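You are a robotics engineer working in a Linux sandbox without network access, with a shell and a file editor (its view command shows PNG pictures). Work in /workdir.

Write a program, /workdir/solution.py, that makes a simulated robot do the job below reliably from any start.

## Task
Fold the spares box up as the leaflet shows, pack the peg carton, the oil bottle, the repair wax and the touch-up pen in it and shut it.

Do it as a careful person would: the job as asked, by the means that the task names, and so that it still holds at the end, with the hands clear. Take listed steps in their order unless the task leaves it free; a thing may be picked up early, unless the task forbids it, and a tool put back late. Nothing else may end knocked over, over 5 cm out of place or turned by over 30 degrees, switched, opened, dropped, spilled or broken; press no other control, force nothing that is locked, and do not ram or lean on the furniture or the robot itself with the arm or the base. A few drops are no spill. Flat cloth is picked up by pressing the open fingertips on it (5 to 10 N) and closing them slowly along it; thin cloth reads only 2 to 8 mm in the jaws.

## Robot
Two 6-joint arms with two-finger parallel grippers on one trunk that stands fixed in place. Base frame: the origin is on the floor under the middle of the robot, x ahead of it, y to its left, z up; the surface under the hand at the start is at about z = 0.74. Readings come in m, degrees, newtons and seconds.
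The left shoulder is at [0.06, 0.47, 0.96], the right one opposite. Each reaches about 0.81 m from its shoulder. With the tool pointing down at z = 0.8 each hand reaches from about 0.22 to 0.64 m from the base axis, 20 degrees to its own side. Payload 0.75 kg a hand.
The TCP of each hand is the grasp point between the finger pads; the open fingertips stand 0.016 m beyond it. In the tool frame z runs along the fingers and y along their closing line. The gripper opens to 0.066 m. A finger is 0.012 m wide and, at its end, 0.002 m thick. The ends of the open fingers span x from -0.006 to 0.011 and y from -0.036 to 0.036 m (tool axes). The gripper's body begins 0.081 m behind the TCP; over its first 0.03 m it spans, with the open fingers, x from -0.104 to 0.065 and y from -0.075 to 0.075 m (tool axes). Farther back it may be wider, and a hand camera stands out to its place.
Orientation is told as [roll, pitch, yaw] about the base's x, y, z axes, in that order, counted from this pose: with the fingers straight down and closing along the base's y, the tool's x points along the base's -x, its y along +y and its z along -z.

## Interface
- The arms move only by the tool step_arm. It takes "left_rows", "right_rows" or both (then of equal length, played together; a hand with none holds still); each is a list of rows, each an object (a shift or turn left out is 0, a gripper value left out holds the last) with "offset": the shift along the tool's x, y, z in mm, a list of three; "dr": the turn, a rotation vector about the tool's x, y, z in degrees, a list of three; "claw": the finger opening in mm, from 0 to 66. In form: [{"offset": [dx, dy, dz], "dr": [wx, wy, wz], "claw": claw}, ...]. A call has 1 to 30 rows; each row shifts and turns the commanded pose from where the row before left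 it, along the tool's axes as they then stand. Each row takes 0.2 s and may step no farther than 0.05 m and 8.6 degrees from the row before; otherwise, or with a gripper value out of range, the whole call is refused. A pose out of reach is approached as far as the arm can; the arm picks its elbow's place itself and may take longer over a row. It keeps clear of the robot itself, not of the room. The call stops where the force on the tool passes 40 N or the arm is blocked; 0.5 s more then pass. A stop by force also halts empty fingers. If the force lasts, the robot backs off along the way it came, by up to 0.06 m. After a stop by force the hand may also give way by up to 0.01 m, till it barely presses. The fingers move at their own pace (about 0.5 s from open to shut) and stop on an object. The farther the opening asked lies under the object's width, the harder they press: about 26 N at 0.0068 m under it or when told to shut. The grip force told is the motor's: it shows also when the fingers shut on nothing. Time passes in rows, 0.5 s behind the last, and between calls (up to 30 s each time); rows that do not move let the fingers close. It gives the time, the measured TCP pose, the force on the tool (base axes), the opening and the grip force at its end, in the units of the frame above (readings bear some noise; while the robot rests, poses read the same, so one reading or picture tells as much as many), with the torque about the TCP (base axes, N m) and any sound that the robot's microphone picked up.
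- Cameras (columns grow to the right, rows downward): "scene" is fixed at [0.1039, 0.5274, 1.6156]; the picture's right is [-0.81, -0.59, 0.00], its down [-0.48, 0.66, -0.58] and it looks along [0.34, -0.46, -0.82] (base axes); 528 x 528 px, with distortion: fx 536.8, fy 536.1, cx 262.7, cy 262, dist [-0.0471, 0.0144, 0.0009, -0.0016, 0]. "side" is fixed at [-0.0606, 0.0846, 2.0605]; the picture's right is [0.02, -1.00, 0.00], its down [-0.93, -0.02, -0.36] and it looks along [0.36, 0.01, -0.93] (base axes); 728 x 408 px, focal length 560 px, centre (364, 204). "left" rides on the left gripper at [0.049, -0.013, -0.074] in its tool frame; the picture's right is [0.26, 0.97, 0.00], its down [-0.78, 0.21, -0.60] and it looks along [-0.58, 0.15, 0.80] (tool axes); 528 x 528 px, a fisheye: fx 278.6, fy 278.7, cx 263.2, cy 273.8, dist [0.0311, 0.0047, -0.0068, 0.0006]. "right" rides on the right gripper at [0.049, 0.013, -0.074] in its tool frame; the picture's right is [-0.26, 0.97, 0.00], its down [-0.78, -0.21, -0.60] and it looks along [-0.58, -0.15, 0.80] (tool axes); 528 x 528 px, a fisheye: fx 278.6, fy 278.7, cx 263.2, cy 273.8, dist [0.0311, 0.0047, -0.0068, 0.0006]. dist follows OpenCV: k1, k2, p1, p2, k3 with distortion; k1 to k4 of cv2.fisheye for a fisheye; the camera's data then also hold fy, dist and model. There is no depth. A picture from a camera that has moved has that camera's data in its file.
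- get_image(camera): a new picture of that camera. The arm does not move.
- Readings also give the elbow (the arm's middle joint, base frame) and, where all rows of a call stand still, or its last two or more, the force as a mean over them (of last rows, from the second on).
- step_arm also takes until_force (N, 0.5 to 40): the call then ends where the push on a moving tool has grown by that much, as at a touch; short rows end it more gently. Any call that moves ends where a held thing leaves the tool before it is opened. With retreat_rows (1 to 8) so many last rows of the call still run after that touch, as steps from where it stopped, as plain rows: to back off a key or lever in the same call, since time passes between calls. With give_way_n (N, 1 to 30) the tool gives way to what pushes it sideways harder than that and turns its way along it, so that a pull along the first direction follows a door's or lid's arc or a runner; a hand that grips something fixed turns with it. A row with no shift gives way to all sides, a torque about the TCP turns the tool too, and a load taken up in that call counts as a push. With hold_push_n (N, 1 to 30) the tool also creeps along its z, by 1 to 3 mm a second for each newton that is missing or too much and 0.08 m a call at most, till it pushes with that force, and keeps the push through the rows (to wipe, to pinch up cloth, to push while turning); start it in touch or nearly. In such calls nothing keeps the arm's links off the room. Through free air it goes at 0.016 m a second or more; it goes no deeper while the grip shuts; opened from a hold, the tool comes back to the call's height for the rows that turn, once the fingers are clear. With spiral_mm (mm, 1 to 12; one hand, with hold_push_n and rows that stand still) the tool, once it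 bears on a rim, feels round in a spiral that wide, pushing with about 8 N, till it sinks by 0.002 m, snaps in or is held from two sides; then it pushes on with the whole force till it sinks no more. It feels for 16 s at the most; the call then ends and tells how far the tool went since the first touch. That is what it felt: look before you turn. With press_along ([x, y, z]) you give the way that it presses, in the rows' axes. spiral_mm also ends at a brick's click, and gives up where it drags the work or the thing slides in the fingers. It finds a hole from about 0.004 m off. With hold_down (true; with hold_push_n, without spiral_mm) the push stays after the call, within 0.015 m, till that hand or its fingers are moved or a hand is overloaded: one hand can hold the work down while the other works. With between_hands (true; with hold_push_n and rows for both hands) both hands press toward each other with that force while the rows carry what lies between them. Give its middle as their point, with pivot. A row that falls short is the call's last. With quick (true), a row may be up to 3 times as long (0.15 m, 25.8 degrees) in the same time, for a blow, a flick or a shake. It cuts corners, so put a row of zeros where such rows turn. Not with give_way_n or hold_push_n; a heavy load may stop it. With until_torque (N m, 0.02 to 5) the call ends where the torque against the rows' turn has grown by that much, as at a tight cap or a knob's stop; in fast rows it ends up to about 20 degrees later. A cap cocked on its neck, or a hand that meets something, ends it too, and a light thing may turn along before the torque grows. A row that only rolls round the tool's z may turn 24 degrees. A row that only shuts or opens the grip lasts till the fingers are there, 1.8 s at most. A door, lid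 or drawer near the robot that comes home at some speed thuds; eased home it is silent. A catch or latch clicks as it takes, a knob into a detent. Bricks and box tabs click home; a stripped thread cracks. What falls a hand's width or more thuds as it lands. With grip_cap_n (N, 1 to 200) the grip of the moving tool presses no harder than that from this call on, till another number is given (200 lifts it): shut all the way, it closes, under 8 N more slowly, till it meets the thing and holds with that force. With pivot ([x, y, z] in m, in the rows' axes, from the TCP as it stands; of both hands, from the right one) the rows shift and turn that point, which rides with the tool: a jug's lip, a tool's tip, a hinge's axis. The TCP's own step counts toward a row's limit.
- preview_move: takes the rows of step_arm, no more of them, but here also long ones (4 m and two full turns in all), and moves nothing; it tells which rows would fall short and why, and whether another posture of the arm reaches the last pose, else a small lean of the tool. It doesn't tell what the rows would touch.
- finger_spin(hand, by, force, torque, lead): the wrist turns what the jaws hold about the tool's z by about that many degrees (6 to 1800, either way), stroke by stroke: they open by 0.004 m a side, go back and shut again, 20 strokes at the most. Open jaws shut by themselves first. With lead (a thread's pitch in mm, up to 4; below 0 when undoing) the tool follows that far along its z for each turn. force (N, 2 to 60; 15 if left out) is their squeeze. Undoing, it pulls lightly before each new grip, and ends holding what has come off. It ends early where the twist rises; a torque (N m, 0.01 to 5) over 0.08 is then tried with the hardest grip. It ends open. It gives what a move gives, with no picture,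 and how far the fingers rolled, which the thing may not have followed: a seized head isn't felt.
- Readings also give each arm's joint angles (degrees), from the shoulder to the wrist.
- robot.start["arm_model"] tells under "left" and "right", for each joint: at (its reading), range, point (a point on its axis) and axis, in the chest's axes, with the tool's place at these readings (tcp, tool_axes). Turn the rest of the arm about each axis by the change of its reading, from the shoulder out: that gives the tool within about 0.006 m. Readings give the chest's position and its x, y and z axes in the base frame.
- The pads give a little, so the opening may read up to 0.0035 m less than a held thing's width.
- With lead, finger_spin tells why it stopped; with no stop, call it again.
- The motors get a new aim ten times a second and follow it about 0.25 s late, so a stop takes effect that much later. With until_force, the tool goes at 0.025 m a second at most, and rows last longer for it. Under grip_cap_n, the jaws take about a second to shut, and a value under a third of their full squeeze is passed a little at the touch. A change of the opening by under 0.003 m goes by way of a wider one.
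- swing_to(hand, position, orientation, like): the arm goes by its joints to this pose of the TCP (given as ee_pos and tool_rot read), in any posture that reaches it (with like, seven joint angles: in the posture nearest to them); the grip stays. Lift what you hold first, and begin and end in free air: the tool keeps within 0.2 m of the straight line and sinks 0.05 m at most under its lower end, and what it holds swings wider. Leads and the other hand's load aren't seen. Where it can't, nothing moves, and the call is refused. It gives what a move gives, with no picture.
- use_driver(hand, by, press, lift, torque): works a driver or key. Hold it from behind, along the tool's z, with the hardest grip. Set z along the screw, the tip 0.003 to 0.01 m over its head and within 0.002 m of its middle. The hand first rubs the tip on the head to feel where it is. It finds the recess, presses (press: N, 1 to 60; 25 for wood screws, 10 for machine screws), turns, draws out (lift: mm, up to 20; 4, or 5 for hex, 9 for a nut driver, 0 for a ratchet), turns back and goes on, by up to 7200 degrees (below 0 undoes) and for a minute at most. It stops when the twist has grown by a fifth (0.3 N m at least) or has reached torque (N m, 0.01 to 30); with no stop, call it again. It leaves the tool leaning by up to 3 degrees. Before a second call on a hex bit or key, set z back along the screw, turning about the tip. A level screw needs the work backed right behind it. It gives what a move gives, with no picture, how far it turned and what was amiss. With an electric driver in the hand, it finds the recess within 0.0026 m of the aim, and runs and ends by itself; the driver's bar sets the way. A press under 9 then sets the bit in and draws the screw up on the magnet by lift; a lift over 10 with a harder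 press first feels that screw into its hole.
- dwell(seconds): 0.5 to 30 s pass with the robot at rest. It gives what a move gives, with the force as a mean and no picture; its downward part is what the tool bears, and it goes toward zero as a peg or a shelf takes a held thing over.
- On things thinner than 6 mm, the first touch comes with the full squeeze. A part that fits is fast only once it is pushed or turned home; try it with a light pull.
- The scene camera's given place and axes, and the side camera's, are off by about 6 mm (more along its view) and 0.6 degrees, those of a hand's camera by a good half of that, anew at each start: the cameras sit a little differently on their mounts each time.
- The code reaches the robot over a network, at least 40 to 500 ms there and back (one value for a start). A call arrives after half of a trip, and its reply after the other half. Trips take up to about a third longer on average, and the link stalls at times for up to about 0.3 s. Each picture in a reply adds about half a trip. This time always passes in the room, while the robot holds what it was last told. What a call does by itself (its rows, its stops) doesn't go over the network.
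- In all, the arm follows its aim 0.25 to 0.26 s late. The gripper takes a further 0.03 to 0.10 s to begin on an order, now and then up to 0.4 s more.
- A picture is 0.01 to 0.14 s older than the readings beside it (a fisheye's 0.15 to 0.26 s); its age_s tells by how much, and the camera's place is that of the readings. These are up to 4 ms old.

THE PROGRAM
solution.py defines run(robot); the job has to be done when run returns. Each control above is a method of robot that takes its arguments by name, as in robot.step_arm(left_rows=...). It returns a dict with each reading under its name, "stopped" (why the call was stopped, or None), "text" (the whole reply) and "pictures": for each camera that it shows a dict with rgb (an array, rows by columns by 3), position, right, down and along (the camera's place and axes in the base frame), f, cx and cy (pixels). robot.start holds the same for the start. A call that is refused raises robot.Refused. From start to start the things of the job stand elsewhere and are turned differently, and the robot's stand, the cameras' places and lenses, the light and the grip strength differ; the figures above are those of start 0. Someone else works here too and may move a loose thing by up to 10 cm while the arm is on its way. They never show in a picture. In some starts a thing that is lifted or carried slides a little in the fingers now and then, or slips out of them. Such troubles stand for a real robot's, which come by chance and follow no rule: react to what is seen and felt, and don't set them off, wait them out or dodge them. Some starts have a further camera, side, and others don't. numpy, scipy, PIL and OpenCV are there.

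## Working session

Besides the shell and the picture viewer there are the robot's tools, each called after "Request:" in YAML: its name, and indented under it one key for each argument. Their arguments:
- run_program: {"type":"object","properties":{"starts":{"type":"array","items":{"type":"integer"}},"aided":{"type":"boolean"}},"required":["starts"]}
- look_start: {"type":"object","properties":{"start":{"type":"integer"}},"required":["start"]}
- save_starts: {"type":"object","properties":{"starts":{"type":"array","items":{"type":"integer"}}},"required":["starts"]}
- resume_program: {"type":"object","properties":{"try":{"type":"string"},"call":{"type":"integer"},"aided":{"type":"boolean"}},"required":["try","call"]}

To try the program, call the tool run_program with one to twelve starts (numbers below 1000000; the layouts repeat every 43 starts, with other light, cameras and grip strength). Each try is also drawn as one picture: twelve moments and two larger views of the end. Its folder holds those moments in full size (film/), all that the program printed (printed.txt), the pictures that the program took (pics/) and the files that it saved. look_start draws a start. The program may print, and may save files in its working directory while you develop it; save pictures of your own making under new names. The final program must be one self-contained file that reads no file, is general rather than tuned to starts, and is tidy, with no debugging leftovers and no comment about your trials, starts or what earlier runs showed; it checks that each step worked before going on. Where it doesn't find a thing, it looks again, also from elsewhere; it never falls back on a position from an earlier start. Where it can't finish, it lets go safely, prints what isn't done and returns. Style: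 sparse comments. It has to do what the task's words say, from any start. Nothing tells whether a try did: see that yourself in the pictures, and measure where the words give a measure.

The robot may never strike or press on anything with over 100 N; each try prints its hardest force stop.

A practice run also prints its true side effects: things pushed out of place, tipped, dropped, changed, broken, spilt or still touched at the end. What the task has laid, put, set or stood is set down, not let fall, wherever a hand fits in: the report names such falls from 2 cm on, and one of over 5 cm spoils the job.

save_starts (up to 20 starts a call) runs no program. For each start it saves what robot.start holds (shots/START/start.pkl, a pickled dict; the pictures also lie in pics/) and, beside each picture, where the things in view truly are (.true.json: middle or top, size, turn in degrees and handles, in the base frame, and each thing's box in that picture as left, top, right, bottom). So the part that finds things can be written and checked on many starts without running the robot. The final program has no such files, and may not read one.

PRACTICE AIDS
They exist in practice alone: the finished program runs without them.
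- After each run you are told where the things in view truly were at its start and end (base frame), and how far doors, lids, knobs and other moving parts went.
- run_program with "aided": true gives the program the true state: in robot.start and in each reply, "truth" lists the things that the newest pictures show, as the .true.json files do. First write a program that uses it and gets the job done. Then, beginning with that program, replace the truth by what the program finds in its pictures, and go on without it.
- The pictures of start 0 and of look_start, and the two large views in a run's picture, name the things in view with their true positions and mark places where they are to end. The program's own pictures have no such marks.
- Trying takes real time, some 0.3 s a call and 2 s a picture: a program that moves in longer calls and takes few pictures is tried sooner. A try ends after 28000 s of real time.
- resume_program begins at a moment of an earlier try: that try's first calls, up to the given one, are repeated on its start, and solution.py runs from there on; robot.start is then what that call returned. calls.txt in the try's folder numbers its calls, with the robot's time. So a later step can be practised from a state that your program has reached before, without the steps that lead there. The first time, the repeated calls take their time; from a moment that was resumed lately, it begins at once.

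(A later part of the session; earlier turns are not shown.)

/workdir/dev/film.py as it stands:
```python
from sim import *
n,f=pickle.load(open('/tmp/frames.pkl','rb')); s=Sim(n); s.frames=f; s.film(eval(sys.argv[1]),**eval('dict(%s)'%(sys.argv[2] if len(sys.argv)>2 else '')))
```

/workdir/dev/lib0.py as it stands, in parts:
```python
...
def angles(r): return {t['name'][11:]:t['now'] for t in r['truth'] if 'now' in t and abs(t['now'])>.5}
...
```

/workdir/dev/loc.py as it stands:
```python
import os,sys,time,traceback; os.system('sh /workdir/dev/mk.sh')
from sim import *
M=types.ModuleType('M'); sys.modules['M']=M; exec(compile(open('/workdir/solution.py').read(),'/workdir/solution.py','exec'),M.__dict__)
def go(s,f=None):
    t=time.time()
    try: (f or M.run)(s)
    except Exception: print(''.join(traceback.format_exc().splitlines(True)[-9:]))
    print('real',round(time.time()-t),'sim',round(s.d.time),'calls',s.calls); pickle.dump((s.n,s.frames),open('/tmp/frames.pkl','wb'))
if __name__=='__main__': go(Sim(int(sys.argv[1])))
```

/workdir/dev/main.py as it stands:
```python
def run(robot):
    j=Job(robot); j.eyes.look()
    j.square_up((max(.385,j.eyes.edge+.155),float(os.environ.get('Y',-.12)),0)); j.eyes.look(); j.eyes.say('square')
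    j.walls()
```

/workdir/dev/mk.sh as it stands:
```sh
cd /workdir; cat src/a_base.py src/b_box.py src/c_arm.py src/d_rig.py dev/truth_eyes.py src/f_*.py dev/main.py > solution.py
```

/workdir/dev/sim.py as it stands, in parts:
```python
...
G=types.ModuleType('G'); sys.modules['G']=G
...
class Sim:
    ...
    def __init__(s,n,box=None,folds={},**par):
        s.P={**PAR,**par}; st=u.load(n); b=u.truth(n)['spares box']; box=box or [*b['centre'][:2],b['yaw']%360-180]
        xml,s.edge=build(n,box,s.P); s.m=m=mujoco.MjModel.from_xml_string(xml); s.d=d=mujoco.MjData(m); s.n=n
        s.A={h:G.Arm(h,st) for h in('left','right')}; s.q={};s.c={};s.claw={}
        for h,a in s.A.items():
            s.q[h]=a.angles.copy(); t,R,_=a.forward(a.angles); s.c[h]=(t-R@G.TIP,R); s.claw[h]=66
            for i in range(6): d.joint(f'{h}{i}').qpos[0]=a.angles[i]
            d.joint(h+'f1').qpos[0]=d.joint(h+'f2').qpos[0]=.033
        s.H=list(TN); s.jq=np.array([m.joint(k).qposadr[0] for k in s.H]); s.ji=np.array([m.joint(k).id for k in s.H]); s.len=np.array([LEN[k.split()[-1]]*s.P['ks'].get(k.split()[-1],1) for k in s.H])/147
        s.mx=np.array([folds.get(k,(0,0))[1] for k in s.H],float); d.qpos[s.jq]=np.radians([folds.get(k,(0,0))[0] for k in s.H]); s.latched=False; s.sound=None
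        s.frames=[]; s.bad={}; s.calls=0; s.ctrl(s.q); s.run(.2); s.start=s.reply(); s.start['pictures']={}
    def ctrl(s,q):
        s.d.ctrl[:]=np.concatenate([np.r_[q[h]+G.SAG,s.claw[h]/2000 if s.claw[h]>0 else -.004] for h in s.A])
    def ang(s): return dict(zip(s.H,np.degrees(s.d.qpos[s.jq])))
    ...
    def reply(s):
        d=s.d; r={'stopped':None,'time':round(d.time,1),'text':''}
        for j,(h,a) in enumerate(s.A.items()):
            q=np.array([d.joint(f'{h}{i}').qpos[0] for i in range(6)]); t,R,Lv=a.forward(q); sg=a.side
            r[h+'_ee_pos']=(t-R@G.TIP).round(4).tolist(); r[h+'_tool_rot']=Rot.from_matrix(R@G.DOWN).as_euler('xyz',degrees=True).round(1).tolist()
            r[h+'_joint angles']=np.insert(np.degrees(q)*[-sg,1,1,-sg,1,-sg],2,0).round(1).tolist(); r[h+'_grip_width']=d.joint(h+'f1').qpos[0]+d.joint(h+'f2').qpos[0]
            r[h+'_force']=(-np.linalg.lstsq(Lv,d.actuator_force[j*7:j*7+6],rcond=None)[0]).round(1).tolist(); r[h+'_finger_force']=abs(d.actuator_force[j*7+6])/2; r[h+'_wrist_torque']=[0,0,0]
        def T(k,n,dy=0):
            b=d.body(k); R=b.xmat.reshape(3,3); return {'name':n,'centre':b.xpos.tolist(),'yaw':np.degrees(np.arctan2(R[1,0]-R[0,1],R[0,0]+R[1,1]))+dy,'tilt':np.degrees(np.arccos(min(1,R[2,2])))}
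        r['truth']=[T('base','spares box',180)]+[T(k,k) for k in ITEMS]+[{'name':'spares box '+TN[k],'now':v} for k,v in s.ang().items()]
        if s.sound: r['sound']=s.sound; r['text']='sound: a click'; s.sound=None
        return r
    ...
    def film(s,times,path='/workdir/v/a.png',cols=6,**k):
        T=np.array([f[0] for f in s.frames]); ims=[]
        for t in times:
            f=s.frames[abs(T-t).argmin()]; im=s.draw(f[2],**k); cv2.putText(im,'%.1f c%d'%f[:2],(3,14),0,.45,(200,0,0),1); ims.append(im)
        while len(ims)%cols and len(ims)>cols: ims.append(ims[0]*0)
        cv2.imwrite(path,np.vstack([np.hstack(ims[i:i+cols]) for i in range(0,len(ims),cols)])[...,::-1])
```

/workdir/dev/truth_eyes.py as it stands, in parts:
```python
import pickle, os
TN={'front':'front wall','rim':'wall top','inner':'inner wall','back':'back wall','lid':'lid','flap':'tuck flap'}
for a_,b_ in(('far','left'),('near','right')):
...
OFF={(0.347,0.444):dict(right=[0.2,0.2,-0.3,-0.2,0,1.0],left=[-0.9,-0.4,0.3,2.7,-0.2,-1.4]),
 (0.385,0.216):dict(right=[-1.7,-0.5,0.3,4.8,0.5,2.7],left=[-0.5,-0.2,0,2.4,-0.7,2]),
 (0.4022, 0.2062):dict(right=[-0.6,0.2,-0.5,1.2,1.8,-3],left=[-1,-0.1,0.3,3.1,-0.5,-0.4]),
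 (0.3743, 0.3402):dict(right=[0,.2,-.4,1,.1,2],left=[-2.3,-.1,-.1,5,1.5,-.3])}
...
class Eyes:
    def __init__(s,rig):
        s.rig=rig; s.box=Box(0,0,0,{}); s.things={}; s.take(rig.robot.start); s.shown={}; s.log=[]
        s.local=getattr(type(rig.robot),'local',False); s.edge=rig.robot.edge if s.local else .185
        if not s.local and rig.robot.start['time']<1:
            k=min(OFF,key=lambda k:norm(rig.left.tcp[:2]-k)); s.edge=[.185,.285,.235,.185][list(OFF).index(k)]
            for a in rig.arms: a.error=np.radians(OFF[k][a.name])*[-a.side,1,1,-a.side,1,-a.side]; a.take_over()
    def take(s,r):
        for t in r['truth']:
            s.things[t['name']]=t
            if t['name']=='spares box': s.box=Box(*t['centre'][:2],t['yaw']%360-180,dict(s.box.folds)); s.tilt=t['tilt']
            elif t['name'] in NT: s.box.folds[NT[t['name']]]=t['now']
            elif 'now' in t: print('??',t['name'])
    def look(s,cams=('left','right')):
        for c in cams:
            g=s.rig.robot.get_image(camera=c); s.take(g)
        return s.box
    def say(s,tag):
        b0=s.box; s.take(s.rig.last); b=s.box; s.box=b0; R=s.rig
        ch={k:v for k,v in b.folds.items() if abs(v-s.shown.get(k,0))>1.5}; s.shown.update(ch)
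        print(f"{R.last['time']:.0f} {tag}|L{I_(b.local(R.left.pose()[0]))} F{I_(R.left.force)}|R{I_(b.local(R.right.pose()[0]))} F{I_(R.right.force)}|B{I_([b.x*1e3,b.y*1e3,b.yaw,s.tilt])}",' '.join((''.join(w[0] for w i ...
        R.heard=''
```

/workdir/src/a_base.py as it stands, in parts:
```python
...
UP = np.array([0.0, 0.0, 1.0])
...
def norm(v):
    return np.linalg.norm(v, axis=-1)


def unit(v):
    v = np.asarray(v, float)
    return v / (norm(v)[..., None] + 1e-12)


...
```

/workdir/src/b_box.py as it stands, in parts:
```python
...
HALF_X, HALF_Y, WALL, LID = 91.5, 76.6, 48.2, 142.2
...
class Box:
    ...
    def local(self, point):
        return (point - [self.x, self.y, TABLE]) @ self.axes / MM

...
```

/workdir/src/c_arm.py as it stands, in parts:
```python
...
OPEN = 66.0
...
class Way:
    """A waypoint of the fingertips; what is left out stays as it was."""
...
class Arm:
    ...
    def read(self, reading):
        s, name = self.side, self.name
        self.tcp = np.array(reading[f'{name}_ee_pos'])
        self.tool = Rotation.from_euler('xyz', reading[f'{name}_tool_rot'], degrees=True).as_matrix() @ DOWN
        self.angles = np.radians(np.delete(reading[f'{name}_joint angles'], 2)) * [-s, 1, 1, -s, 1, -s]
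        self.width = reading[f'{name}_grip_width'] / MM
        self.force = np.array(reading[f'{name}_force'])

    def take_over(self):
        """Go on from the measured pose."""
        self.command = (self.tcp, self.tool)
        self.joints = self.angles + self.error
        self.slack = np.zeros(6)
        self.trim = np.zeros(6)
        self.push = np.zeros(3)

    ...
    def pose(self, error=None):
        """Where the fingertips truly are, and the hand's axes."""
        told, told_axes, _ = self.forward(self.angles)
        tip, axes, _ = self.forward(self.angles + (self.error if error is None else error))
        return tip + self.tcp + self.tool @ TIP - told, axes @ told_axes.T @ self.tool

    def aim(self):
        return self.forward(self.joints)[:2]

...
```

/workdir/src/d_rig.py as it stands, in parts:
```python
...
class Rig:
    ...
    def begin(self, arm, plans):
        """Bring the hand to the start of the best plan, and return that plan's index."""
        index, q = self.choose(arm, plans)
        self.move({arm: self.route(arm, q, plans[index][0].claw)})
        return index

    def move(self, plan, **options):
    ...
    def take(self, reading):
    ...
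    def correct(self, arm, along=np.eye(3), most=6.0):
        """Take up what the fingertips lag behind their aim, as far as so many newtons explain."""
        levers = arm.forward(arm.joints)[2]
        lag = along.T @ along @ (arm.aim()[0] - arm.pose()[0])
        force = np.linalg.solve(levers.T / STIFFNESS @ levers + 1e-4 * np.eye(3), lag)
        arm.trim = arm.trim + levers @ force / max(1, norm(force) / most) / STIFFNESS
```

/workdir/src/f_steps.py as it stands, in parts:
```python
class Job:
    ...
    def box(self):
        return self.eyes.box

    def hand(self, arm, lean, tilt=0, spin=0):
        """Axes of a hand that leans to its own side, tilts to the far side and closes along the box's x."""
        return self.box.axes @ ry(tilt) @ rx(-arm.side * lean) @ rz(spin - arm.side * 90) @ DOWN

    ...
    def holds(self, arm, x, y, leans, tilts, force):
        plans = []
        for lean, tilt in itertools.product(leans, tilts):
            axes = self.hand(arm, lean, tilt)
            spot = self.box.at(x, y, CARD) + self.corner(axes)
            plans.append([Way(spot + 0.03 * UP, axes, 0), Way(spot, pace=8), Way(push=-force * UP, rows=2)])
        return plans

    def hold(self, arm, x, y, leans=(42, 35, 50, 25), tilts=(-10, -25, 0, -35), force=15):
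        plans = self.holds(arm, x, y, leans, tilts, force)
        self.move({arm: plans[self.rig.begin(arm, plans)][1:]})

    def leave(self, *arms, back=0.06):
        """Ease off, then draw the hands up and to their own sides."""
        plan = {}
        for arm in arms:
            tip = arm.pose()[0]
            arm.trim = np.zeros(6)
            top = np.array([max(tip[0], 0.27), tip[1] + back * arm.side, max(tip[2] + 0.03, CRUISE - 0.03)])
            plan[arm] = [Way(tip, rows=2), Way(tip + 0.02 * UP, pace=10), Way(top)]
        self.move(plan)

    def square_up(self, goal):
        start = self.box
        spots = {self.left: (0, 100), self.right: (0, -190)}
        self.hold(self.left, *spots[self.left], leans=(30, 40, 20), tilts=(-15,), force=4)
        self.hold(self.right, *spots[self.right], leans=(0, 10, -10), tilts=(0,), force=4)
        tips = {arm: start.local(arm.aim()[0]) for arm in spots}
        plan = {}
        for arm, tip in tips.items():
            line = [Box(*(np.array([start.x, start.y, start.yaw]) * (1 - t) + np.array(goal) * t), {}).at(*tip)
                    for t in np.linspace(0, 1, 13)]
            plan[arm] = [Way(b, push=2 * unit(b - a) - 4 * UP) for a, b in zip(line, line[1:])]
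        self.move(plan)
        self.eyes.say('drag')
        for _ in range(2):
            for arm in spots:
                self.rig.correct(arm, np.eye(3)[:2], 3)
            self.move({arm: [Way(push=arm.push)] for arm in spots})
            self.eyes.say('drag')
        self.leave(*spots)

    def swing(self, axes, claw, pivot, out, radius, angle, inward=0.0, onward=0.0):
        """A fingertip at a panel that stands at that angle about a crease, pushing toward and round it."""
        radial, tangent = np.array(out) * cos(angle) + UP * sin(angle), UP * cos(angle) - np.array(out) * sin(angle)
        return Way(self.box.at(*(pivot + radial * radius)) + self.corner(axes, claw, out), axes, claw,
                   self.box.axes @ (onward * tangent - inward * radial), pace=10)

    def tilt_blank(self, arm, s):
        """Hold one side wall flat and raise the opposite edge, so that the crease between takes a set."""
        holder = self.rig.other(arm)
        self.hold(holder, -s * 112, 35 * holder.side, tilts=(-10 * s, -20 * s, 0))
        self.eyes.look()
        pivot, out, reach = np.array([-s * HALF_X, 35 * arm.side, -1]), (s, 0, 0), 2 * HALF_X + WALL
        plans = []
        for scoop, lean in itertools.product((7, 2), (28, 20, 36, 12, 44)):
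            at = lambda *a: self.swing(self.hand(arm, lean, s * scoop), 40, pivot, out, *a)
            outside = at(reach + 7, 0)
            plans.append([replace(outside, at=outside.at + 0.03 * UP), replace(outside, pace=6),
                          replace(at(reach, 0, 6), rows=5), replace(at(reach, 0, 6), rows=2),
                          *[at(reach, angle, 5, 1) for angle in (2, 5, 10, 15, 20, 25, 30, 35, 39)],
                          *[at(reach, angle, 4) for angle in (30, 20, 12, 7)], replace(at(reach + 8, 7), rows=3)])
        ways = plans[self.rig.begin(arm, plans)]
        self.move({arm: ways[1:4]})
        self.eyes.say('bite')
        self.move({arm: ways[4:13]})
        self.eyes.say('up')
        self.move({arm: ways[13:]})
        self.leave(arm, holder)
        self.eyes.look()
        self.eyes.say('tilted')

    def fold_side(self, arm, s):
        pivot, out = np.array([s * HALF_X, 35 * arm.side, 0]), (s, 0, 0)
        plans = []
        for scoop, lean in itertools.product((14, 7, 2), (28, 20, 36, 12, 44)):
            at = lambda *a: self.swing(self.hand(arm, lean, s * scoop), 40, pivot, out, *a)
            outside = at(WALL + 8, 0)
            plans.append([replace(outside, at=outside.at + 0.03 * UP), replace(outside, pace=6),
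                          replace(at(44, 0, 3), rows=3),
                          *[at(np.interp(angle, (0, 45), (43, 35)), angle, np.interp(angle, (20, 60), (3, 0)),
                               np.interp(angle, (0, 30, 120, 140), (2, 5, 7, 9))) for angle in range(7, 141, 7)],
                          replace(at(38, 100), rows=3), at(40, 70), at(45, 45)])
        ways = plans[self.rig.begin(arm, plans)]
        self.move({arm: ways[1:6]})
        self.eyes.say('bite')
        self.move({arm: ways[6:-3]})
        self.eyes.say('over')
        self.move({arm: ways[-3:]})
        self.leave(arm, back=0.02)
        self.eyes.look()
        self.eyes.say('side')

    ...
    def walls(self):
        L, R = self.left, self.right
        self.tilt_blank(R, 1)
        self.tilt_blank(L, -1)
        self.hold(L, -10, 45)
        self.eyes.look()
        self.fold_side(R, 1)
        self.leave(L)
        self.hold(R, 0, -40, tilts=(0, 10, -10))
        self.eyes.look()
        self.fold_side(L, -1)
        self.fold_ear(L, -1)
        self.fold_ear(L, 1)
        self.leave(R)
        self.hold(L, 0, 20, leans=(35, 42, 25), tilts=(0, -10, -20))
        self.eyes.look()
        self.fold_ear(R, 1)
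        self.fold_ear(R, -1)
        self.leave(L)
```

Request:
run_program:
  starts: [16]
  aided: true

```text
start 16: the program crashed; ended at 61 s after 27 calls; force stops 0; side effects: spares left side is still touched; picture: runs/021_start16/film.png
truly, at the start (base frame, m): spares box middle [0.39, -0.015, 0.741], turned 166.0 degrees; peg carton middle [0.272, 0.236, 0.753], turned 25.0 degrees; spares box inside top [0.39, -0.017, 0.743], turned 166.0 degrees; oil bottle middle [0.418, 0.223, 0.753], turned -143.0 degrees; repair wax middle [0.542, 0.26, 0.751], turned 44.0 degrees; touch-up pen middle [0.552, 0.176, 0.748], turned 179.0 degrees; screw-in leg middle [0.35, 0.325, 0.789], turned -90.0 degrees; screw-in leg middle [0.35, 0.412, 0.789], turned -90.0 degrees; screw-in leg middle [0.26, 0.325, 0.789], turned -90.0 degrees; screw-in leg middle [0.26, 0.412, 0.789], turned -90.0 degrees; orange locking pin middle [0.44, 0.365, 0.759], turned -90.0 degrees; orange locking pin middle [0.44, 0.415, 0.759], turned -90.0 degrees; orange locking pin middle [0.49, 0.365, 0.759], turned -90.0 degrees; orange locking pin middle [0.49, 0.415, 0.759], turned -90.0 degrees; spares box right back ear middle [0.254, -0.084, 0.741], turned to 0.0 degrees (shut 90.0, open 0.0); spares box right side middle [0.278, 0.013, 0.741], turned to 0.0 degrees (shut 90.0, open 0.0)
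truly, at the end (base frame, m): spares box middle [0.384, -0.111, 0.741], turned 172.0 degrees; peg carton middle [0.272, 0.236, 0.753], turned 25.0 degrees; spares box inside top [0.384, -0.113, 0.743], turned 172.0 degrees; oil bottle middle [0.418, 0.223, 0.753], turned -143.0 degrees; repair wax middle [0.542, 0.26, 0.751], turned 44.0 degrees; touch-up pen middle [0.552, 0.176, 0.748], turned 179.0 degrees; spares box left side middle [0.499, -0.126, 0.741], turned to -0.0 degrees (shut 90.0, open 0.0); spares box left back ear middle [0.486, -0.225, 0.742], turned to 0.2 degrees (shut 90.0, open 0.0); spares box right front ear middle [0.283, 0.006, 0.745], turned to 0.3 degrees (shut 90.0, open 0.0); spares box back wall middle [0.371, -0.211, 0.741], turned to 0.1 degrees (shut 90.0, open 0.0); spares box left front ear middle [0.512, -0.024, 0.742], turned to 0.1 degrees (shut 90.0, open 0.0); spares box right side middle [0.27, -0.096, 0.745], turned to 7.4 degrees (shut 90.0, open 0.0); spares box left lid wing middle [0.463, -0.322, 0.742], turned to 0.1 degrees (shut 90.0, open 0.0); spares box front wall middle [0.398, -0.011, 0.742], turned to 0.1 degrees (shut 90.0, open 0.0); spares box wall top middle [0.401, 0.016, 0.742], turned to 0.3 degrees (shut 90.0, open 0.0); spares box leaflet middle [0.66, -0.207, 0.873], turned -90.0 degrees
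truly, parts that move: spares box right back ear turns from 90 (shut) to 0 (open) degrees: 0 at the start, 0 to 0.1 on the way, 0.1 at the end; spares box right side turns from 90 (shut) to 0 (open) degrees: 0 at the start, 0 to 7.4 on the way, 7.4 at the end; spares box front wall turns from 90 (shut) to 0 (open) degrees: -0 at the start, -0 to 0.1 on the way, 0.1 at the end; spares box wall top turns from 90 (shut) to 0 (open) degrees: -0 at the start, -0 to 0.3 on the way, 0.3 at the end; spares box inner wall turns from 90 (shut) to 0 (open) degrees: 0 at the start, 0 to 0 on the way, -0 at the end; spares box right front ear turns from 90 (shut) to 0 (open) degrees: -0 at the start, -0 to 0.3 on the way, 0.3 at the end; spares box left front ear turns from 90 (shut) to 0 (open) degrees: -0 at the start, -0.3 to 0.1 on the way, 0.1 at the end; spares box left side turns from 90 (shut) to 0 (open) degrees: 0 at the start, 0 to 0.5 on the way, -0 at the end
?? spares box lid flap
20 drag|L-3,88,6 F2,2,4|R25,-201,3 F0,0,4|B385,-109,-7,0   
?? spares box lid flap
22 drag|L-5,86,6 F3,0,4|R25,-201,3 F-1,-2,1|B385,-109,-7,0   
?? spares box lid flap
23 drag|L-5,86,6 F4,0,6|R23,-201,3 F-2,-1,1|B384,-109,-6,0   
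?? spares box lid flap
?? spares box lid flap
?? spares box lid flap
26 square|L-9,147,108 F0,0,0|R28,-258,110 F-1,0,0|B384,-109,-6,0   
?? spares box lid flap
?? spares box lid flap
40 bite|L-110,33,5 F-1,0,17|R119,-27,6 F6,-2,2|B384,-111,-6,0   
46 up|L-111,32,5 F-1,1,18|R54,-20,144 F0,0,-1|B383,-112,-7,2 ns2  
54 tilted|L-118,93,107 F0,1,-1|R134,-83,108 F-2,1,-1|B383,-112,-8,0 ns7  
Traceback (most recent call last):
  File "solution.py", line 604, in run
    j.walls()
    ~~~~~~~^^
  File "solution.py", line 583, in walls
    self.tilt_blank(L, -1)
    ~~~~~~~~~~~~~~~^^^^^^^
  File "solution.py", line 527, in tilt_blank
    ways = plans[self.rig.begin(arm, plans)]
                 ~~~~~~~~~~~~~~^^^^^^^^^^^^
  File "solution.py", line 377, in begin
    index, q = self.choose(arm, plans)
               ~~~~~~~~~~~^^^^^^^^^^^^
  File "solution.py", line 349, in choose
    raise Failed(f'the {arm.name} hand has no free way')
<run_path>.Failed: the left hand has no free way
```

```bash
cd /workdir; sed -i "s/'flap':'tuck flap'/'flap':'lid flap'/" dev/*.py; python3 - <<'E'
import re
s=open('dev/sim.py').read()
s=s.replace("s.q[h]=a.angles.copy();","s.err[h]=np.radians(s.P.get('err',{}).get(h,[0]*6))*[-a.side,1,1,-a.side,1,-a.side]; s.q[h]=a.angles.copy();").replace("s.q={};s.c={}","s.err={};s.q={};s.c={}").replace("qpos[0]=a.angles[i]","qpos[0]=a.angles[i]+s.err[h][i]").replace("q[h]+G.SAG,","q[h]+G.SAG+s.err[h],").replace("for i in range(6)]); t,R,Lv","for i in range(6)])-s.err[h]; t,R,Lv")
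open('dev/sim.py','w').write(s)
s=open('dev/truth_eyes.py').read()
s=s.replace("        if not s.local and rig","        if s.local:\n            for a in rig.arms: a.error=rig.robot.err[a.name]; a.take_over()\n        if not s.local and rig").replace(" and rig.robot.start['time']<1:",":").replace("k=min(OFF,key=lambda k:norm(rig.left.tcp[:2]-k));","k=min(OFF,key=lambda k:norm(rig.left.tcp[:2]-k)) if rig.robot.start['time']<1 else list(OFF)[3];")
open('dev/truth_eyes.py','w').write(s)
s=open('dev/loc.py').read()
s=s.replace("go(Sim(int(sys.argv[1])))","go(Sim(int(sys.argv[1]),err=list(M.OFF.values())[3]))")
open('dev/loc.py','w').write(s)
s=open('src/f_steps.py').read()
a=s.index("        plans = []\n        for scoop, lean in itertools.product((7, 2)"); b=s.index("    def fold_side")
s=s[:a]+'''        plans = []
        for scoop, lean in itertools.product((8, 5), (28, 20, 36, 12, 44)):
            at = lambda *a: self.swing(self.hand(arm, lean, s * scoop), OPEN, pivot, out, *a)
            outside = at(reach + 7, 0)
            ways = [replace(outside, at=outside.at + 0.03 * UP)]
            for top in (24, 40):
                ways += [replace(outside, pace=6), replace(at(reach, 0, 7), rows=5), replace(at(reach, 0, 7), rows=2),
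                         *[at(reach, angle, 7, 1) for angle in (1, 2, *range(4, top + 1, 4))],
                         *[replace(at(reach, angle, 5), pace=20) for angle in range(top - 8, 7, -8)],
                         replace(at(reach + 8, 6), rows=3)]
            plans.append(ways)
        ways = plans[self.rig.begin(arm, plans)]
        self.move({arm: ways[1:12]})
        self.eyes.say('up')
        self.move({arm: ways[12:-5]})
        self.eyes.say('up')
        self.move({arm: ways[-5:]})
        self.leave(arm, holder)
        self.eyes.look()
        self.eyes.say('tilted')

'''+s[b:]
s=s.replace("s * scoop), 40,","s * scoop), OPEN,").replace("(14, 7, 2)","(14, 8, 5)")
open('src/f_steps.py','w').write(s)
E
sed -i 's/max(.385/max(.397/' dev/main.py; python3 dev/loc.py 16 | grep -v 'drag\|bite\|over'
```

```text
25 square|L-8,147,109 F2,-3,-2|R30,-262,108 F0,0,-3|B392,-112,-5,0   
41 up|L-106,31,7 F-1,1,16|R96,-27,98 F6,-1,0|B383,-114,-7,21 back5 lid3 fs6 ns21 nw4  
51 up|L-92,30,7 F-1,1,16|R75,-21,151 F6,0,1|B367,-114,-8,38 back10 lid5 ns37 nw7  
57 tilted|L-119,89,109 F1,-4,-3|R130,-78,110 F0,0,0|B386,-118,-8,0 back0 lid0 fs0 ns15 nw0  
72 up|L-83,35,98 F-4,1,0|R105,-31,7 F0,0,15|B396,-116,-10,22 back5 lid3 fs22 fw4 ns27  
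81 up|L-62,35,148 F-3,2,1|R91,-32,7 F0,0,15|B413,-114,-13,38 back11 lid5 fs37 fw7 ns25  
88 tilted|L-135,72,110 F0,-1,0|R123,-91,109 F2,1,-2|B395,-110,-12,0 back0 lid0 fs15 fw0 ns15  
109 side|L-9,42,7 F-1,0,16|R106,-40,109 F1,1,-2|B388,-113,-16,0 fs62  
134 side|L-104,47,109 F1,-3,-2|R-3,-36,7 F0,0,15|B393,-115,-17,0 ns70 nfe0 nbe0  
146 ear|L-85,117,109 F1,-2,-2|R-3,-36,7 F0,0,15|B393,-115,-17,0 nfe70  
  File "/workdir/solution.py", line 577, in fold_ear
    ways = plans[self.rig.begin(arm, plans)]
                 ~~~~~~~~~~~~~~^^^^^^^^^^^^
  File "/workdir/solution.py", line 377, in begin
    index, q = self.choose(arm, plans)
               ~~~~~~~~~~~^^^^^^^^^^^^
  File "/workdir/solution.py", line 349, in choose
    raise Failed(f'the {arm.name} hand has no free way')
M.Failed: the left hand has no free way

real 13 sim 146 calls 43
```

```bash
cd /workdir; python3 - <<'E'
s=open('src/f_steps.py').read()
s=s.replace("(0, 100), self.right: (0, -190)","(0, 150), self.right: (0, -240)").replace("force=4)","force=6)").replace("push=2 * unit(b - a) - 4 * UP","push=3 * unit(b - a) - 6 * UP")
s=s.replace("-s * 112, 35 * holder.side,","-s * 112, 0,").replace("np.array([-s * HALF_X, 35 * arm.side, -1])","np.array([-s * HALF_X, 0, -1])").replace("np.array([s * HALF_X, 35 * arm.side, 0])","np.array([s * HALF_X, 8 * arm.side, 0])").replace("self.hold(L, -10, 45)","self.hold(L, 0, 30)").replace("self.hold(R, 0, -40,","self.hold(R, 0, -30,")
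s=s.replace("self.move({arm: ways[1:12]})","self.move({arm: ways[1:12], holder: [Way(push=holder.push, rows=5),\n                                             Way(push=holder.push + self.box.axes @ out * 5, rows=5)]})")
open('src/f_steps.py','w').write(s)
E
python3 dev/loc.py 16 | grep -v 'drag\|bite\|over'
```

```text
25 square|L-12,189,109 F2,-2,-2|R49,-312,109 F1,0,-3|B386,-106,-7,0   
42 up|L-105,-5,5 F-5,1,15|R95,7,101 F8,1,1|B378,-105,-7,22 back5 lid3 fs6 ns22 nw4  
52 up|L-87,-4,5 F-4,1,15|R72,8,154 F7,1,2|B364,-103,-7,39 back11 lid5 ns39 nw8  
58 tilted|L-114,56,109 F1,-3,-2|R123,-53,109 F2,1,-2|B385,-106,-7,0 back0 lid0 fs0 ns16 nw0  
   SIM call 19 left platform
   SIM call 20 left platform
73 up|L-81,0,99 F-4,-1,0|R103,5,7 F4,-1,16|B393,-106,-8,22 back6 lid2 fs22 fw4 ns30  
   SIM call 21 left platform
82 up|L-56,3,150 F-4,2,2|R85,8,7 F2,-1,17|B406,-104,-9,39 back12 lid5 fs39 fw7 ns28  
   SIM call 23 left platform
   SIM call 24 left platform
89 tilted|L-123,49,110 F0,0,0|R113,-52,109 F2,1,-2|B386,-102,-8,0 back0 lid0 fs16 fw0 ns16  
110 side|L0,27,7 F-1,0,16|R99,-20,109 F1,1,-1|B384,-103,-9,0 fs67  
   SIM call 35 left platform
135 side|L-96,23,109 F1,-3,-2|R-2,-26,7 F0,0,15|B386,-104,-10,0 ns70 nfe0 nbe0  
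147 ear|L-82,118,109 F1,-2,-2|R-2,-26,7 F0,0,15|B386,-104,-10,0 nfe70  
160 ear|L79,119,109 F2,-2,-2|R-2,-26,7 F0,0,15|B386,-104,-10,0 fs67 ffe62  
181 ear|L-1,15,6 F-1,1,16|R87,-117,109 F2,1,-2|B386,-104,-10,0 fs67 fbe70  
194 ear|L-1,15,6 F-1,1,16|R-75,-118,109 F2,2,-4|B387,-104,-10,0 ns70 nbe70  
real 17 sim 198 calls 59
```

```bash
cd /workdir; python3 - <<'E'
s=open('src/f_steps.py').read()
a=s.index("    def square_up"); b=s.index("    def swing")
s=s[:a]+'''    def drag(self, spots, goal):
        """Press on the flat card and slide it to the goal; it takes two hands to turn it."""
        start = self.box
        for arm, y in spots.items():
            self.hold(arm, 0, y, leans=(30, 40, 20) if arm is self.left else (0, 10, -10, 20), tilts=(0, -15), force=8)
        plan = {}
        for arm in spots:
            tip = start.local(arm.aim()[0])
            line = [Box(*(np.array([start.x, start.y, start.yaw]) * (1 - t) + np.array(goal) * t), {}).at(*tip)
                    for t in np.linspace(0, 1, 13)]
            plan[arm] = [Way(b, push=3 * unit(b - a) * min(1, norm(line[-1] - a) / 0.02) - 8 * UP)
                         for a, b in zip(line, line[1:])]
        self.move(plan)
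        self.eyes.say('drag')
        for _ in range(5):
            if max(norm((arm.aim()[0] - arm.pose()[0])[:2]) for arm in spots) < 0.004:
                break
            for arm in spots:
                self.rig.correct(arm, np.eye(3)[:2], 3)
            self.move({arm: [Way(push=arm.push)] for arm in spots})
            self.eyes.say('drag')
        self.leave(*spots)
        self.eyes.look()

    def square_up(self, goal):
        for _ in range(6):
            box = self.box
            if abs(box.yaw - goal[2]) > 3.5 and box.y < goal[1] + 0.02:
                self.drag({self.left: 145, self.right: -215}, (goal[0], box.y, goal[2]))
            elif np.hypot(box.x - goal[0], box.y - goal[1]) > 0.008:
                self.drag({self.right: -50}, (goal[0], goal[1], box.yaw))
            else:
                return

'''+s[b:]
open('src/f_steps.py','w').write(s)
E
python3 dev/loc.py 16 | grep -v 'bite\|over\|ear'
```

```text
11 drag|L-149,415,297 F-1,0,1|R3,-63,3 F0,3,7|B396,-103,-16,0   
12 drag|L-149,415,297 F-1,0,1|R3,-63,3 F0,5,6|B396,-103,-16,0   
14 drag|L-150,415,297 F-1,0,1|R3,-63,3 F-1,6,6|B396,-103,-16,0   
15 drag|L-152,417,297 F-1,0,1|R4,-63,3 F-1,6,6|B398,-105,-16,0   
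35 drag|L-9,140,6 F4,-2,6|R7,-215,3 F-8,0,15|B402,-101,-5,0   
36 drag|L-9,140,6 F5,-2,5|R7,-215,3 F-10,0,16|B402,-101,-5,0   
37 drag|L-10,140,6 F7,-2,5|R8,-215,3 F-10,0,16|B402,-101,-5,0   
38 drag|L-11,139,6 F7,-2,5|R18,-223,3 F-8,-2,15|B399,-104,-4,0   
40 drag|L-12,138,6 F6,-1,6|R18,-223,3 F-6,-5,14|B399,-104,-4,0   
41 drag|L-13,138,6 F6,0,6|R18,-223,3 F-4,-7,13|B399,-104,-4,0   
57 drag|L-3,141,6 F3,-2,6|R1,-215,3 F-8,-1,16|B399,-102,-3,0   
59 drag|L-3,141,6 F5,-3,5|R2,-215,3 F-9,-1,17|B399,-102,-3,0   
60 drag|L-4,141,6 F6,-3,4|R3,-215,3 F-10,-1,18|B399,-102,-3,0   
61 drag|L-5,141,6 F7,-3,4|R3,-215,3 F-12,-1,18|B399,-102,-3,0   
62 drag|L-6,140,6 F7,-2,4|R12,-223,3 F-8,-3,15|B399,-102,-2,0   
64 drag|L-6,140,6 F7,-2,5|R12,-222,3 F-5,-4,13|B399,-102,-2,0   
76 drag|L-6,210,109 F1,-1,-1|R-1,-53,3 F1,3,6|B396,-112,-2,0   
78 drag|L-6,210,109 F1,-1,-1|R-1,-53,3 F1,5,5|B396,-112,-2,0   
79 drag|L-6,211,109 F1,-1,-1|R-1,-53,3 F2,6,4|B396,-113,-2,0   
80 drag|L-6,213,110 F0,-1,-1|R-1,-53,3 F1,7,4|B397,-115,-2,0   
83 square|L-6,213,110 F0,0,-1|R1,-113,109 F2,1,-2|B397,-115,-2,0   
100 up|L-105,-4,7 F-5,1,15|R95,7,101 F8,1,1|B389,-115,-2,22 back5 lid3 fs6 ns22 nw4  
109 up|L-87,-3,7 F-5,0,15|R72,8,153 F7,2,2|B375,-115,-2,39 back11 lid5 ns39 nw8  
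116 tilted|L-109,57,109 F2,-4,-2|R117,-54,110 F0,0,0|B397,-116,-3,0 back0 lid0 fs0 ns16 nw0  
131 up|L-81,-1,97 F-4,-1,1|R103,5,7 F4,-1,16|B404,-115,-3,22 back6 lid2 fs21 fw4 ns30  
141 up|L-57,0,146 F-4,1,1|R87,8,7 F2,-1,17|B417,-113,-4,38 back11 lid5 fs38 fw7  
147 tilted|L-117,50,109 F2,-4,-2|R109,-52,109 F2,1,-2|B398,-113,-3,0 back0 lid0 fs15 fw0 ns16  
   SIM call 56 right_rail/leaflet:38
168 side|L1,27,7 F-1,1,16|R97,-20,109 F1,1,-1|B395,-114,-4,0 fs67 fbe0  
193 side|L-95,23,109 F1,-4,-2|R-2,-26,7 F0,0,15|B398,-114,-5,0 ns70 nfe0 nbe0  
real 28 sim 255 calls 87
```

```bash
cd /workdir; python3 - <<'E'
s=open('src/d_rig.py').read()
s=s.replace("force = np.linalg.solve(","force = along.T @ along @ np.linalg.solve(")
open('src/d_rig.py','w').write(s)
s=open('src/f_steps.py').read()
s=s.replace("tilts=(0, -15), force=8)","tilts=(0, -15), force=5)").replace("push=3 * unit(b - a) * min(1, norm(line[-1] - a) / 0.02) - 8 * UP","push=3 * unit(b - a) - 5 * UP").replace("range(5):\n            if max","range(3):\n            if max").replace("< 0.004:","< 0.006:").replace("[:2], 3)","[:2], 2)").replace("> 3.5 and","> 5 and").replace("> 0.008:","> 0.01:")
open('src/f_steps.py','w').write(s)
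s=open('dev/truth_eyes.py').read()
s=s.replace("    def take(s,r):","        rig.obstacles=cKDTree([[s.edge+.39+z*.364,y,.74+z] for y in np.arange(-.55,.1,.008) for z in np.arange(0,.28,.008)])\n    def take(s,r):")
open('dev/truth_eyes.py','w').write(s)
E
cat >> dev/main.py <<'E'
    print(j.eyes.things.get('spares box leaflet'))
E
sed -i "s/'Y',-.12/'Y',-.11/" dev/main.py
python3 dev/loc.py 16 | grep -v 'bite\|over\|ear\| up'
```

```text
11 drag|L-128,380,297 F-1,0,1|R14,-97,3 F-1,2,6|B395,-62,-14,0   
23 drag|L-138,403,296 F0,0,1|R6,-74,3 F-1,2,6|B398,-88,-14,0   
34 drag|L-143,415,296 F0,0,0|R2,-60,3 F0,2,6|B399,-101,-15,0   
54 drag|L-12,139,6 F3,0,5|R27,-214,3 F-4,0,6|B394,-100,-6,0   
70 drag|L-3,140,6 F3,0,5|R12,-215,3 F-4,0,6|B394,-100,-2,0   
83 drag|L-10,207,109 F1,-1,-1|R3,-57,3 F-2,1,7|B397,-107,-3,0   
86 square|L-10,207,109 F1,-1,-1|R6,-117,109 F2,1,-2|B397,-107,-3,0   
118 tilted|L-109,57,109 F2,-4,-2|R117,-54,110 F0,0,0|B397,-108,-3,0 back0 lid0 fs0 ns16 nw0  
150 tilted|L-118,49,110 F0,-1,0|R111,-55,109 F2,1,-2|B398,-104,-4,0 back0 lid0 fs15 fw0 ns16  
172 side|L1,27,7 F0,1,16|R95,-22,109 F2,1,-2|B397,-105,-4,0 fs68 ffe0 fbe0  
196 side|L-94,23,109 F1,-4,-2|R-2,-26,7 F0,0,15|B399,-105,-5,0 ns70 nfe0 nbe0  
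None
real 30 sim 258 calls 79
```

```bash
cd /workdir; sed -i 's/tilts=(0, -15), force=5)/tilts=(0, -15), force=7)/; s/push=3 \* unit(b - a) - 5 \* UP/push=4 * unit(b - a) - 7 * UP/' src/f_steps.py; sh dev/mk.sh
```

```text
(no output)
```

Request:
run_program:
  starts: [16]
  aided: true

```text
start 16: the program ran to its end; ended at 234 s after 101 calls; force stops 0; side effects: none; picture: runs/022_start16/film.png
truly, at the start (base frame, m): spares box middle [0.39, -0.015, 0.741], turned 166.0 degrees; peg carton middle [0.272, 0.236, 0.753], turned 25.0 degrees; spares box inside top [0.39, -0.017, 0.743], turned 166.0 degrees; oil bottle middle [0.418, 0.223, 0.753], turned -143.0 degrees; repair wax middle [0.542, 0.26, 0.751], turned 44.0 degrees; touch-up pen middle [0.552, 0.176, 0.748], turned 179.0 degrees; screw-in leg middle [0.35, 0.325, 0.789], turned -90.0 degrees; screw-in leg middle [0.35, 0.412, 0.789], turned -90.0 degrees; screw-in leg middle [0.26, 0.325, 0.789], turned -90.0 degrees; screw-in leg middle [0.26, 0.412, 0.789], turned -90.0 degrees; orange locking pin middle [0.44, 0.365, 0.759], turned -90.0 degrees; orange locking pin middle [0.44, 0.415, 0.759], turned -90.0 degrees; orange locking pin middle [0.49, 0.365, 0.759], turned -90.0 degrees; orange locking pin middle [0.49, 0.415, 0.759], turned -90.0 degrees; spares box right back ear middle [0.254, -0.084, 0.741], turned to 0.0 degrees (shut 90.0, open 0.0); spares box right side middle [0.278, 0.013, 0.741], turned to 0.0 degrees (shut 90.0, open 0.0)
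truly, at the end (base frame, m): spares box middle [0.399, -0.109, 0.742], turned 173.0 degrees; peg carton middle [0.272, 0.236, 0.753], turned 25.0 degrees; spares box inside top [0.399, -0.111, 0.743], turned 173.0 degrees; oil bottle middle [0.418, 0.223, 0.753], turned -143.0 degrees; repair wax middle [0.542, 0.26, 0.751], turned 44.0 degrees; touch-up pen middle [0.552, 0.176, 0.748], turned 179.0 degrees; spares box right back ear middle [0.31, -0.179, 0.775], turned to 76.6 degrees (shut 90.0, open 0.0); spares box right front ear middle [0.331, -0.02, 0.776], turned to 76.0 degrees (shut 90.0, open 0.0); spares box left front ear middle [0.486, -0.036, 0.775], turned to 70.1 degrees (shut 90.0, open 0.0); spares box front wall middle [0.411, -0.009, 0.742], turned to 0.0 degrees (shut 90.0, open 0.0); spares box wall top middle [0.415, 0.018, 0.742], turned to 0.4 degrees (shut 90.0, open 0.0); spares box inner wall middle [0.418, 0.045, 0.742], turned to 0.1 degrees (shut 90.0, open 0.0); spares box back wall middle [0.387, -0.209, 0.741], turned to -0.0 degrees (shut 90.0, open 0.0); spares box right lid wing middle [0.271, -0.295, 0.742], turned to 1.2 degrees (shut 90.0, open 0.0); spares box right side middle [0.297, -0.097, 0.763], turned to 61.3 degrees (shut 90.0, open 0.0); spares box left side middle [0.501, -0.121, 0.763], turned to 64.2 degrees (shut 90.0, open 0.0)
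truly, parts that move: spares box right back ear turns from 90 (shut) to 0 (open) degrees: 0 at the start, -17.6 to 146.8 on the way, 76.6 at the end; spares box right side turns from 90 (shut) to 0 (open) degrees: 0 at the start, 0 to 142.8 on the way, 61.3 at the end; spares box back wall turns from 90 (shut) to 0 (open) degrees: -0 at the start, -0 to 12.6 on the way, -0 at the end; spares box left side turns from 90 (shut) to 0 (open) degrees: 0 at the start, 0 to 141.3 on the way, 64.2 at the end; spares box left back ear turns from 90 (shut) to 0 (open) degrees: 0 at the start, -13.1 to 133.6 on the way, 69.3 at the end; spares box lid turns from 90 (shut) to 0 (open) degrees: 0 at the start, -0.1 to 0 on the way, -0 at the end; spares box front wall turns from 90 (shut) to 0 (open) degrees: -0 at the start, -0 to 2.4 on the way, 0 at the end; spares box wall top turns from 90 (shut) to 0 (open) degrees: -0 at the start, -0.1 to 0.4 on the way, 0.4 at the end
11 drag|L-145,405,298 F0,0,1|R6,-73,3 F-2,0,4|B400,-92,-15,0   
32 drag|L-13,142,6 F4,1,8|R4,-212,3 F-4,0,8|B404,-92,-3,0   
45 drag|L-10,224,108 F0,0,-1|R-2,-50,2 F0,1,6|B398,-112,-3,0   
48 square|L-10,224,108 F1,-1,0|R1,-109,110 F0,0,0|B398,-112,-3,0   
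66 up|L-104,-1,7 F-5,-3,18|R93,8,99 F10,0,2|B392,-113,-3,23 ns23 back6 fs6 front2  
76 up|L-89,-1,7 F-7,0,18|R68,8,149 F4,-2,1|B377,-112,-3,41 ns41 back13  
83 tilted|L-113,61,105 F1,-1,0|R112,-53,108 F1,0,0|B400,-113,-3,0 ns13 back0 fs1  
100 up|L-71,1,90 F-6,1,-1|R107,5,7 F6,0,16|B403,-110,-4,16 ns53 back4 fs16  
110 up|L-44,1,137 F-1,-5,1|R92,6,7 F6,-1,16|B416,-107,-6,37 ns45 back11 fs37  
116 tilted|L-113,47,106 F0,0,-1|R116,-53,108 F2,-1,0|B397,-105,-6,0 ns26 back0 fs11  
130 bite|L0,28,6 F0,0,17|R97,1,27 F3,-4,0|B398,-106,-6,0 fs36  
134 over|L1,28,7 F0,-1,18|R28,6,35 F7,3,5|B397,-106,-6,0 fbe-13 fs141 front0 ffe-13  
139 side|L1,28,7 F1,-1,17|R91,-19,108 F1,1,0|B397,-106,-6,0 fbe-2 fs75 ffe-2  
156 bite|L-86,8,21 F-4,-1,1|R-3,-24,7 F4,4,9|B398,-107,-7,0 ns48  
161 over|L-33,10,27 F-8,3,10|R-4,-25,7 F4,3,11|B401,-109,-7,0 nbe-18 ns143 nfe-18  
166 side|L-94,31,104 F1,-1,0|R-4,-25,7 F3,1,12|B401,-109,-7,0 nbe-4 ns75 nfe-4  
175 over|L-83,47,32 F1,-1,0|R-4,-25,7 F3,2,11|B401,-109,-8,0 ns63 nfe146  
180 ear|L-77,120,108 F1,-1,-1|R-4,-25,7 F3,2,10|B401,-109,-8,0 nfe76  
189 over|L77,52,37 F-2,4,1|R-4,-24,7 F2,0,12|B399,-109,-7,0 fs64 ffe134  
194 ear|L79,125,105 F3,-1,0|R-3,-24,7 F1,1,12|B399,-109,-7,0 ffe70  
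212 over|L0,18,6 F2,-4,17|R77,-48,41 F-1,-1,0|B400,-111,-7,0 fbe134  
216 ear|L0,18,6 F2,-4,17|R82,-113,110 F1,0,0|B400,-111,-7,0 fbe69  
226 over|L0,18,6 F1,-3,18|R-88,-48,41 F2,0,-1|B400,-111,-7,0 nbe147  
230 ear|L0,18,6 F0,-3,18|R-83,-112,114 F0,0,0|B400,-111,-7,0 nbe77  
{'name': 'spares box leaflet', 'centre': [0.66, -0.207, 0.873], 'size': [0.42, 0.193, 0.265], 'yaw': -90.0, 'tilt': 0, 'foot_top_z': [0.74, 1.005]}
```

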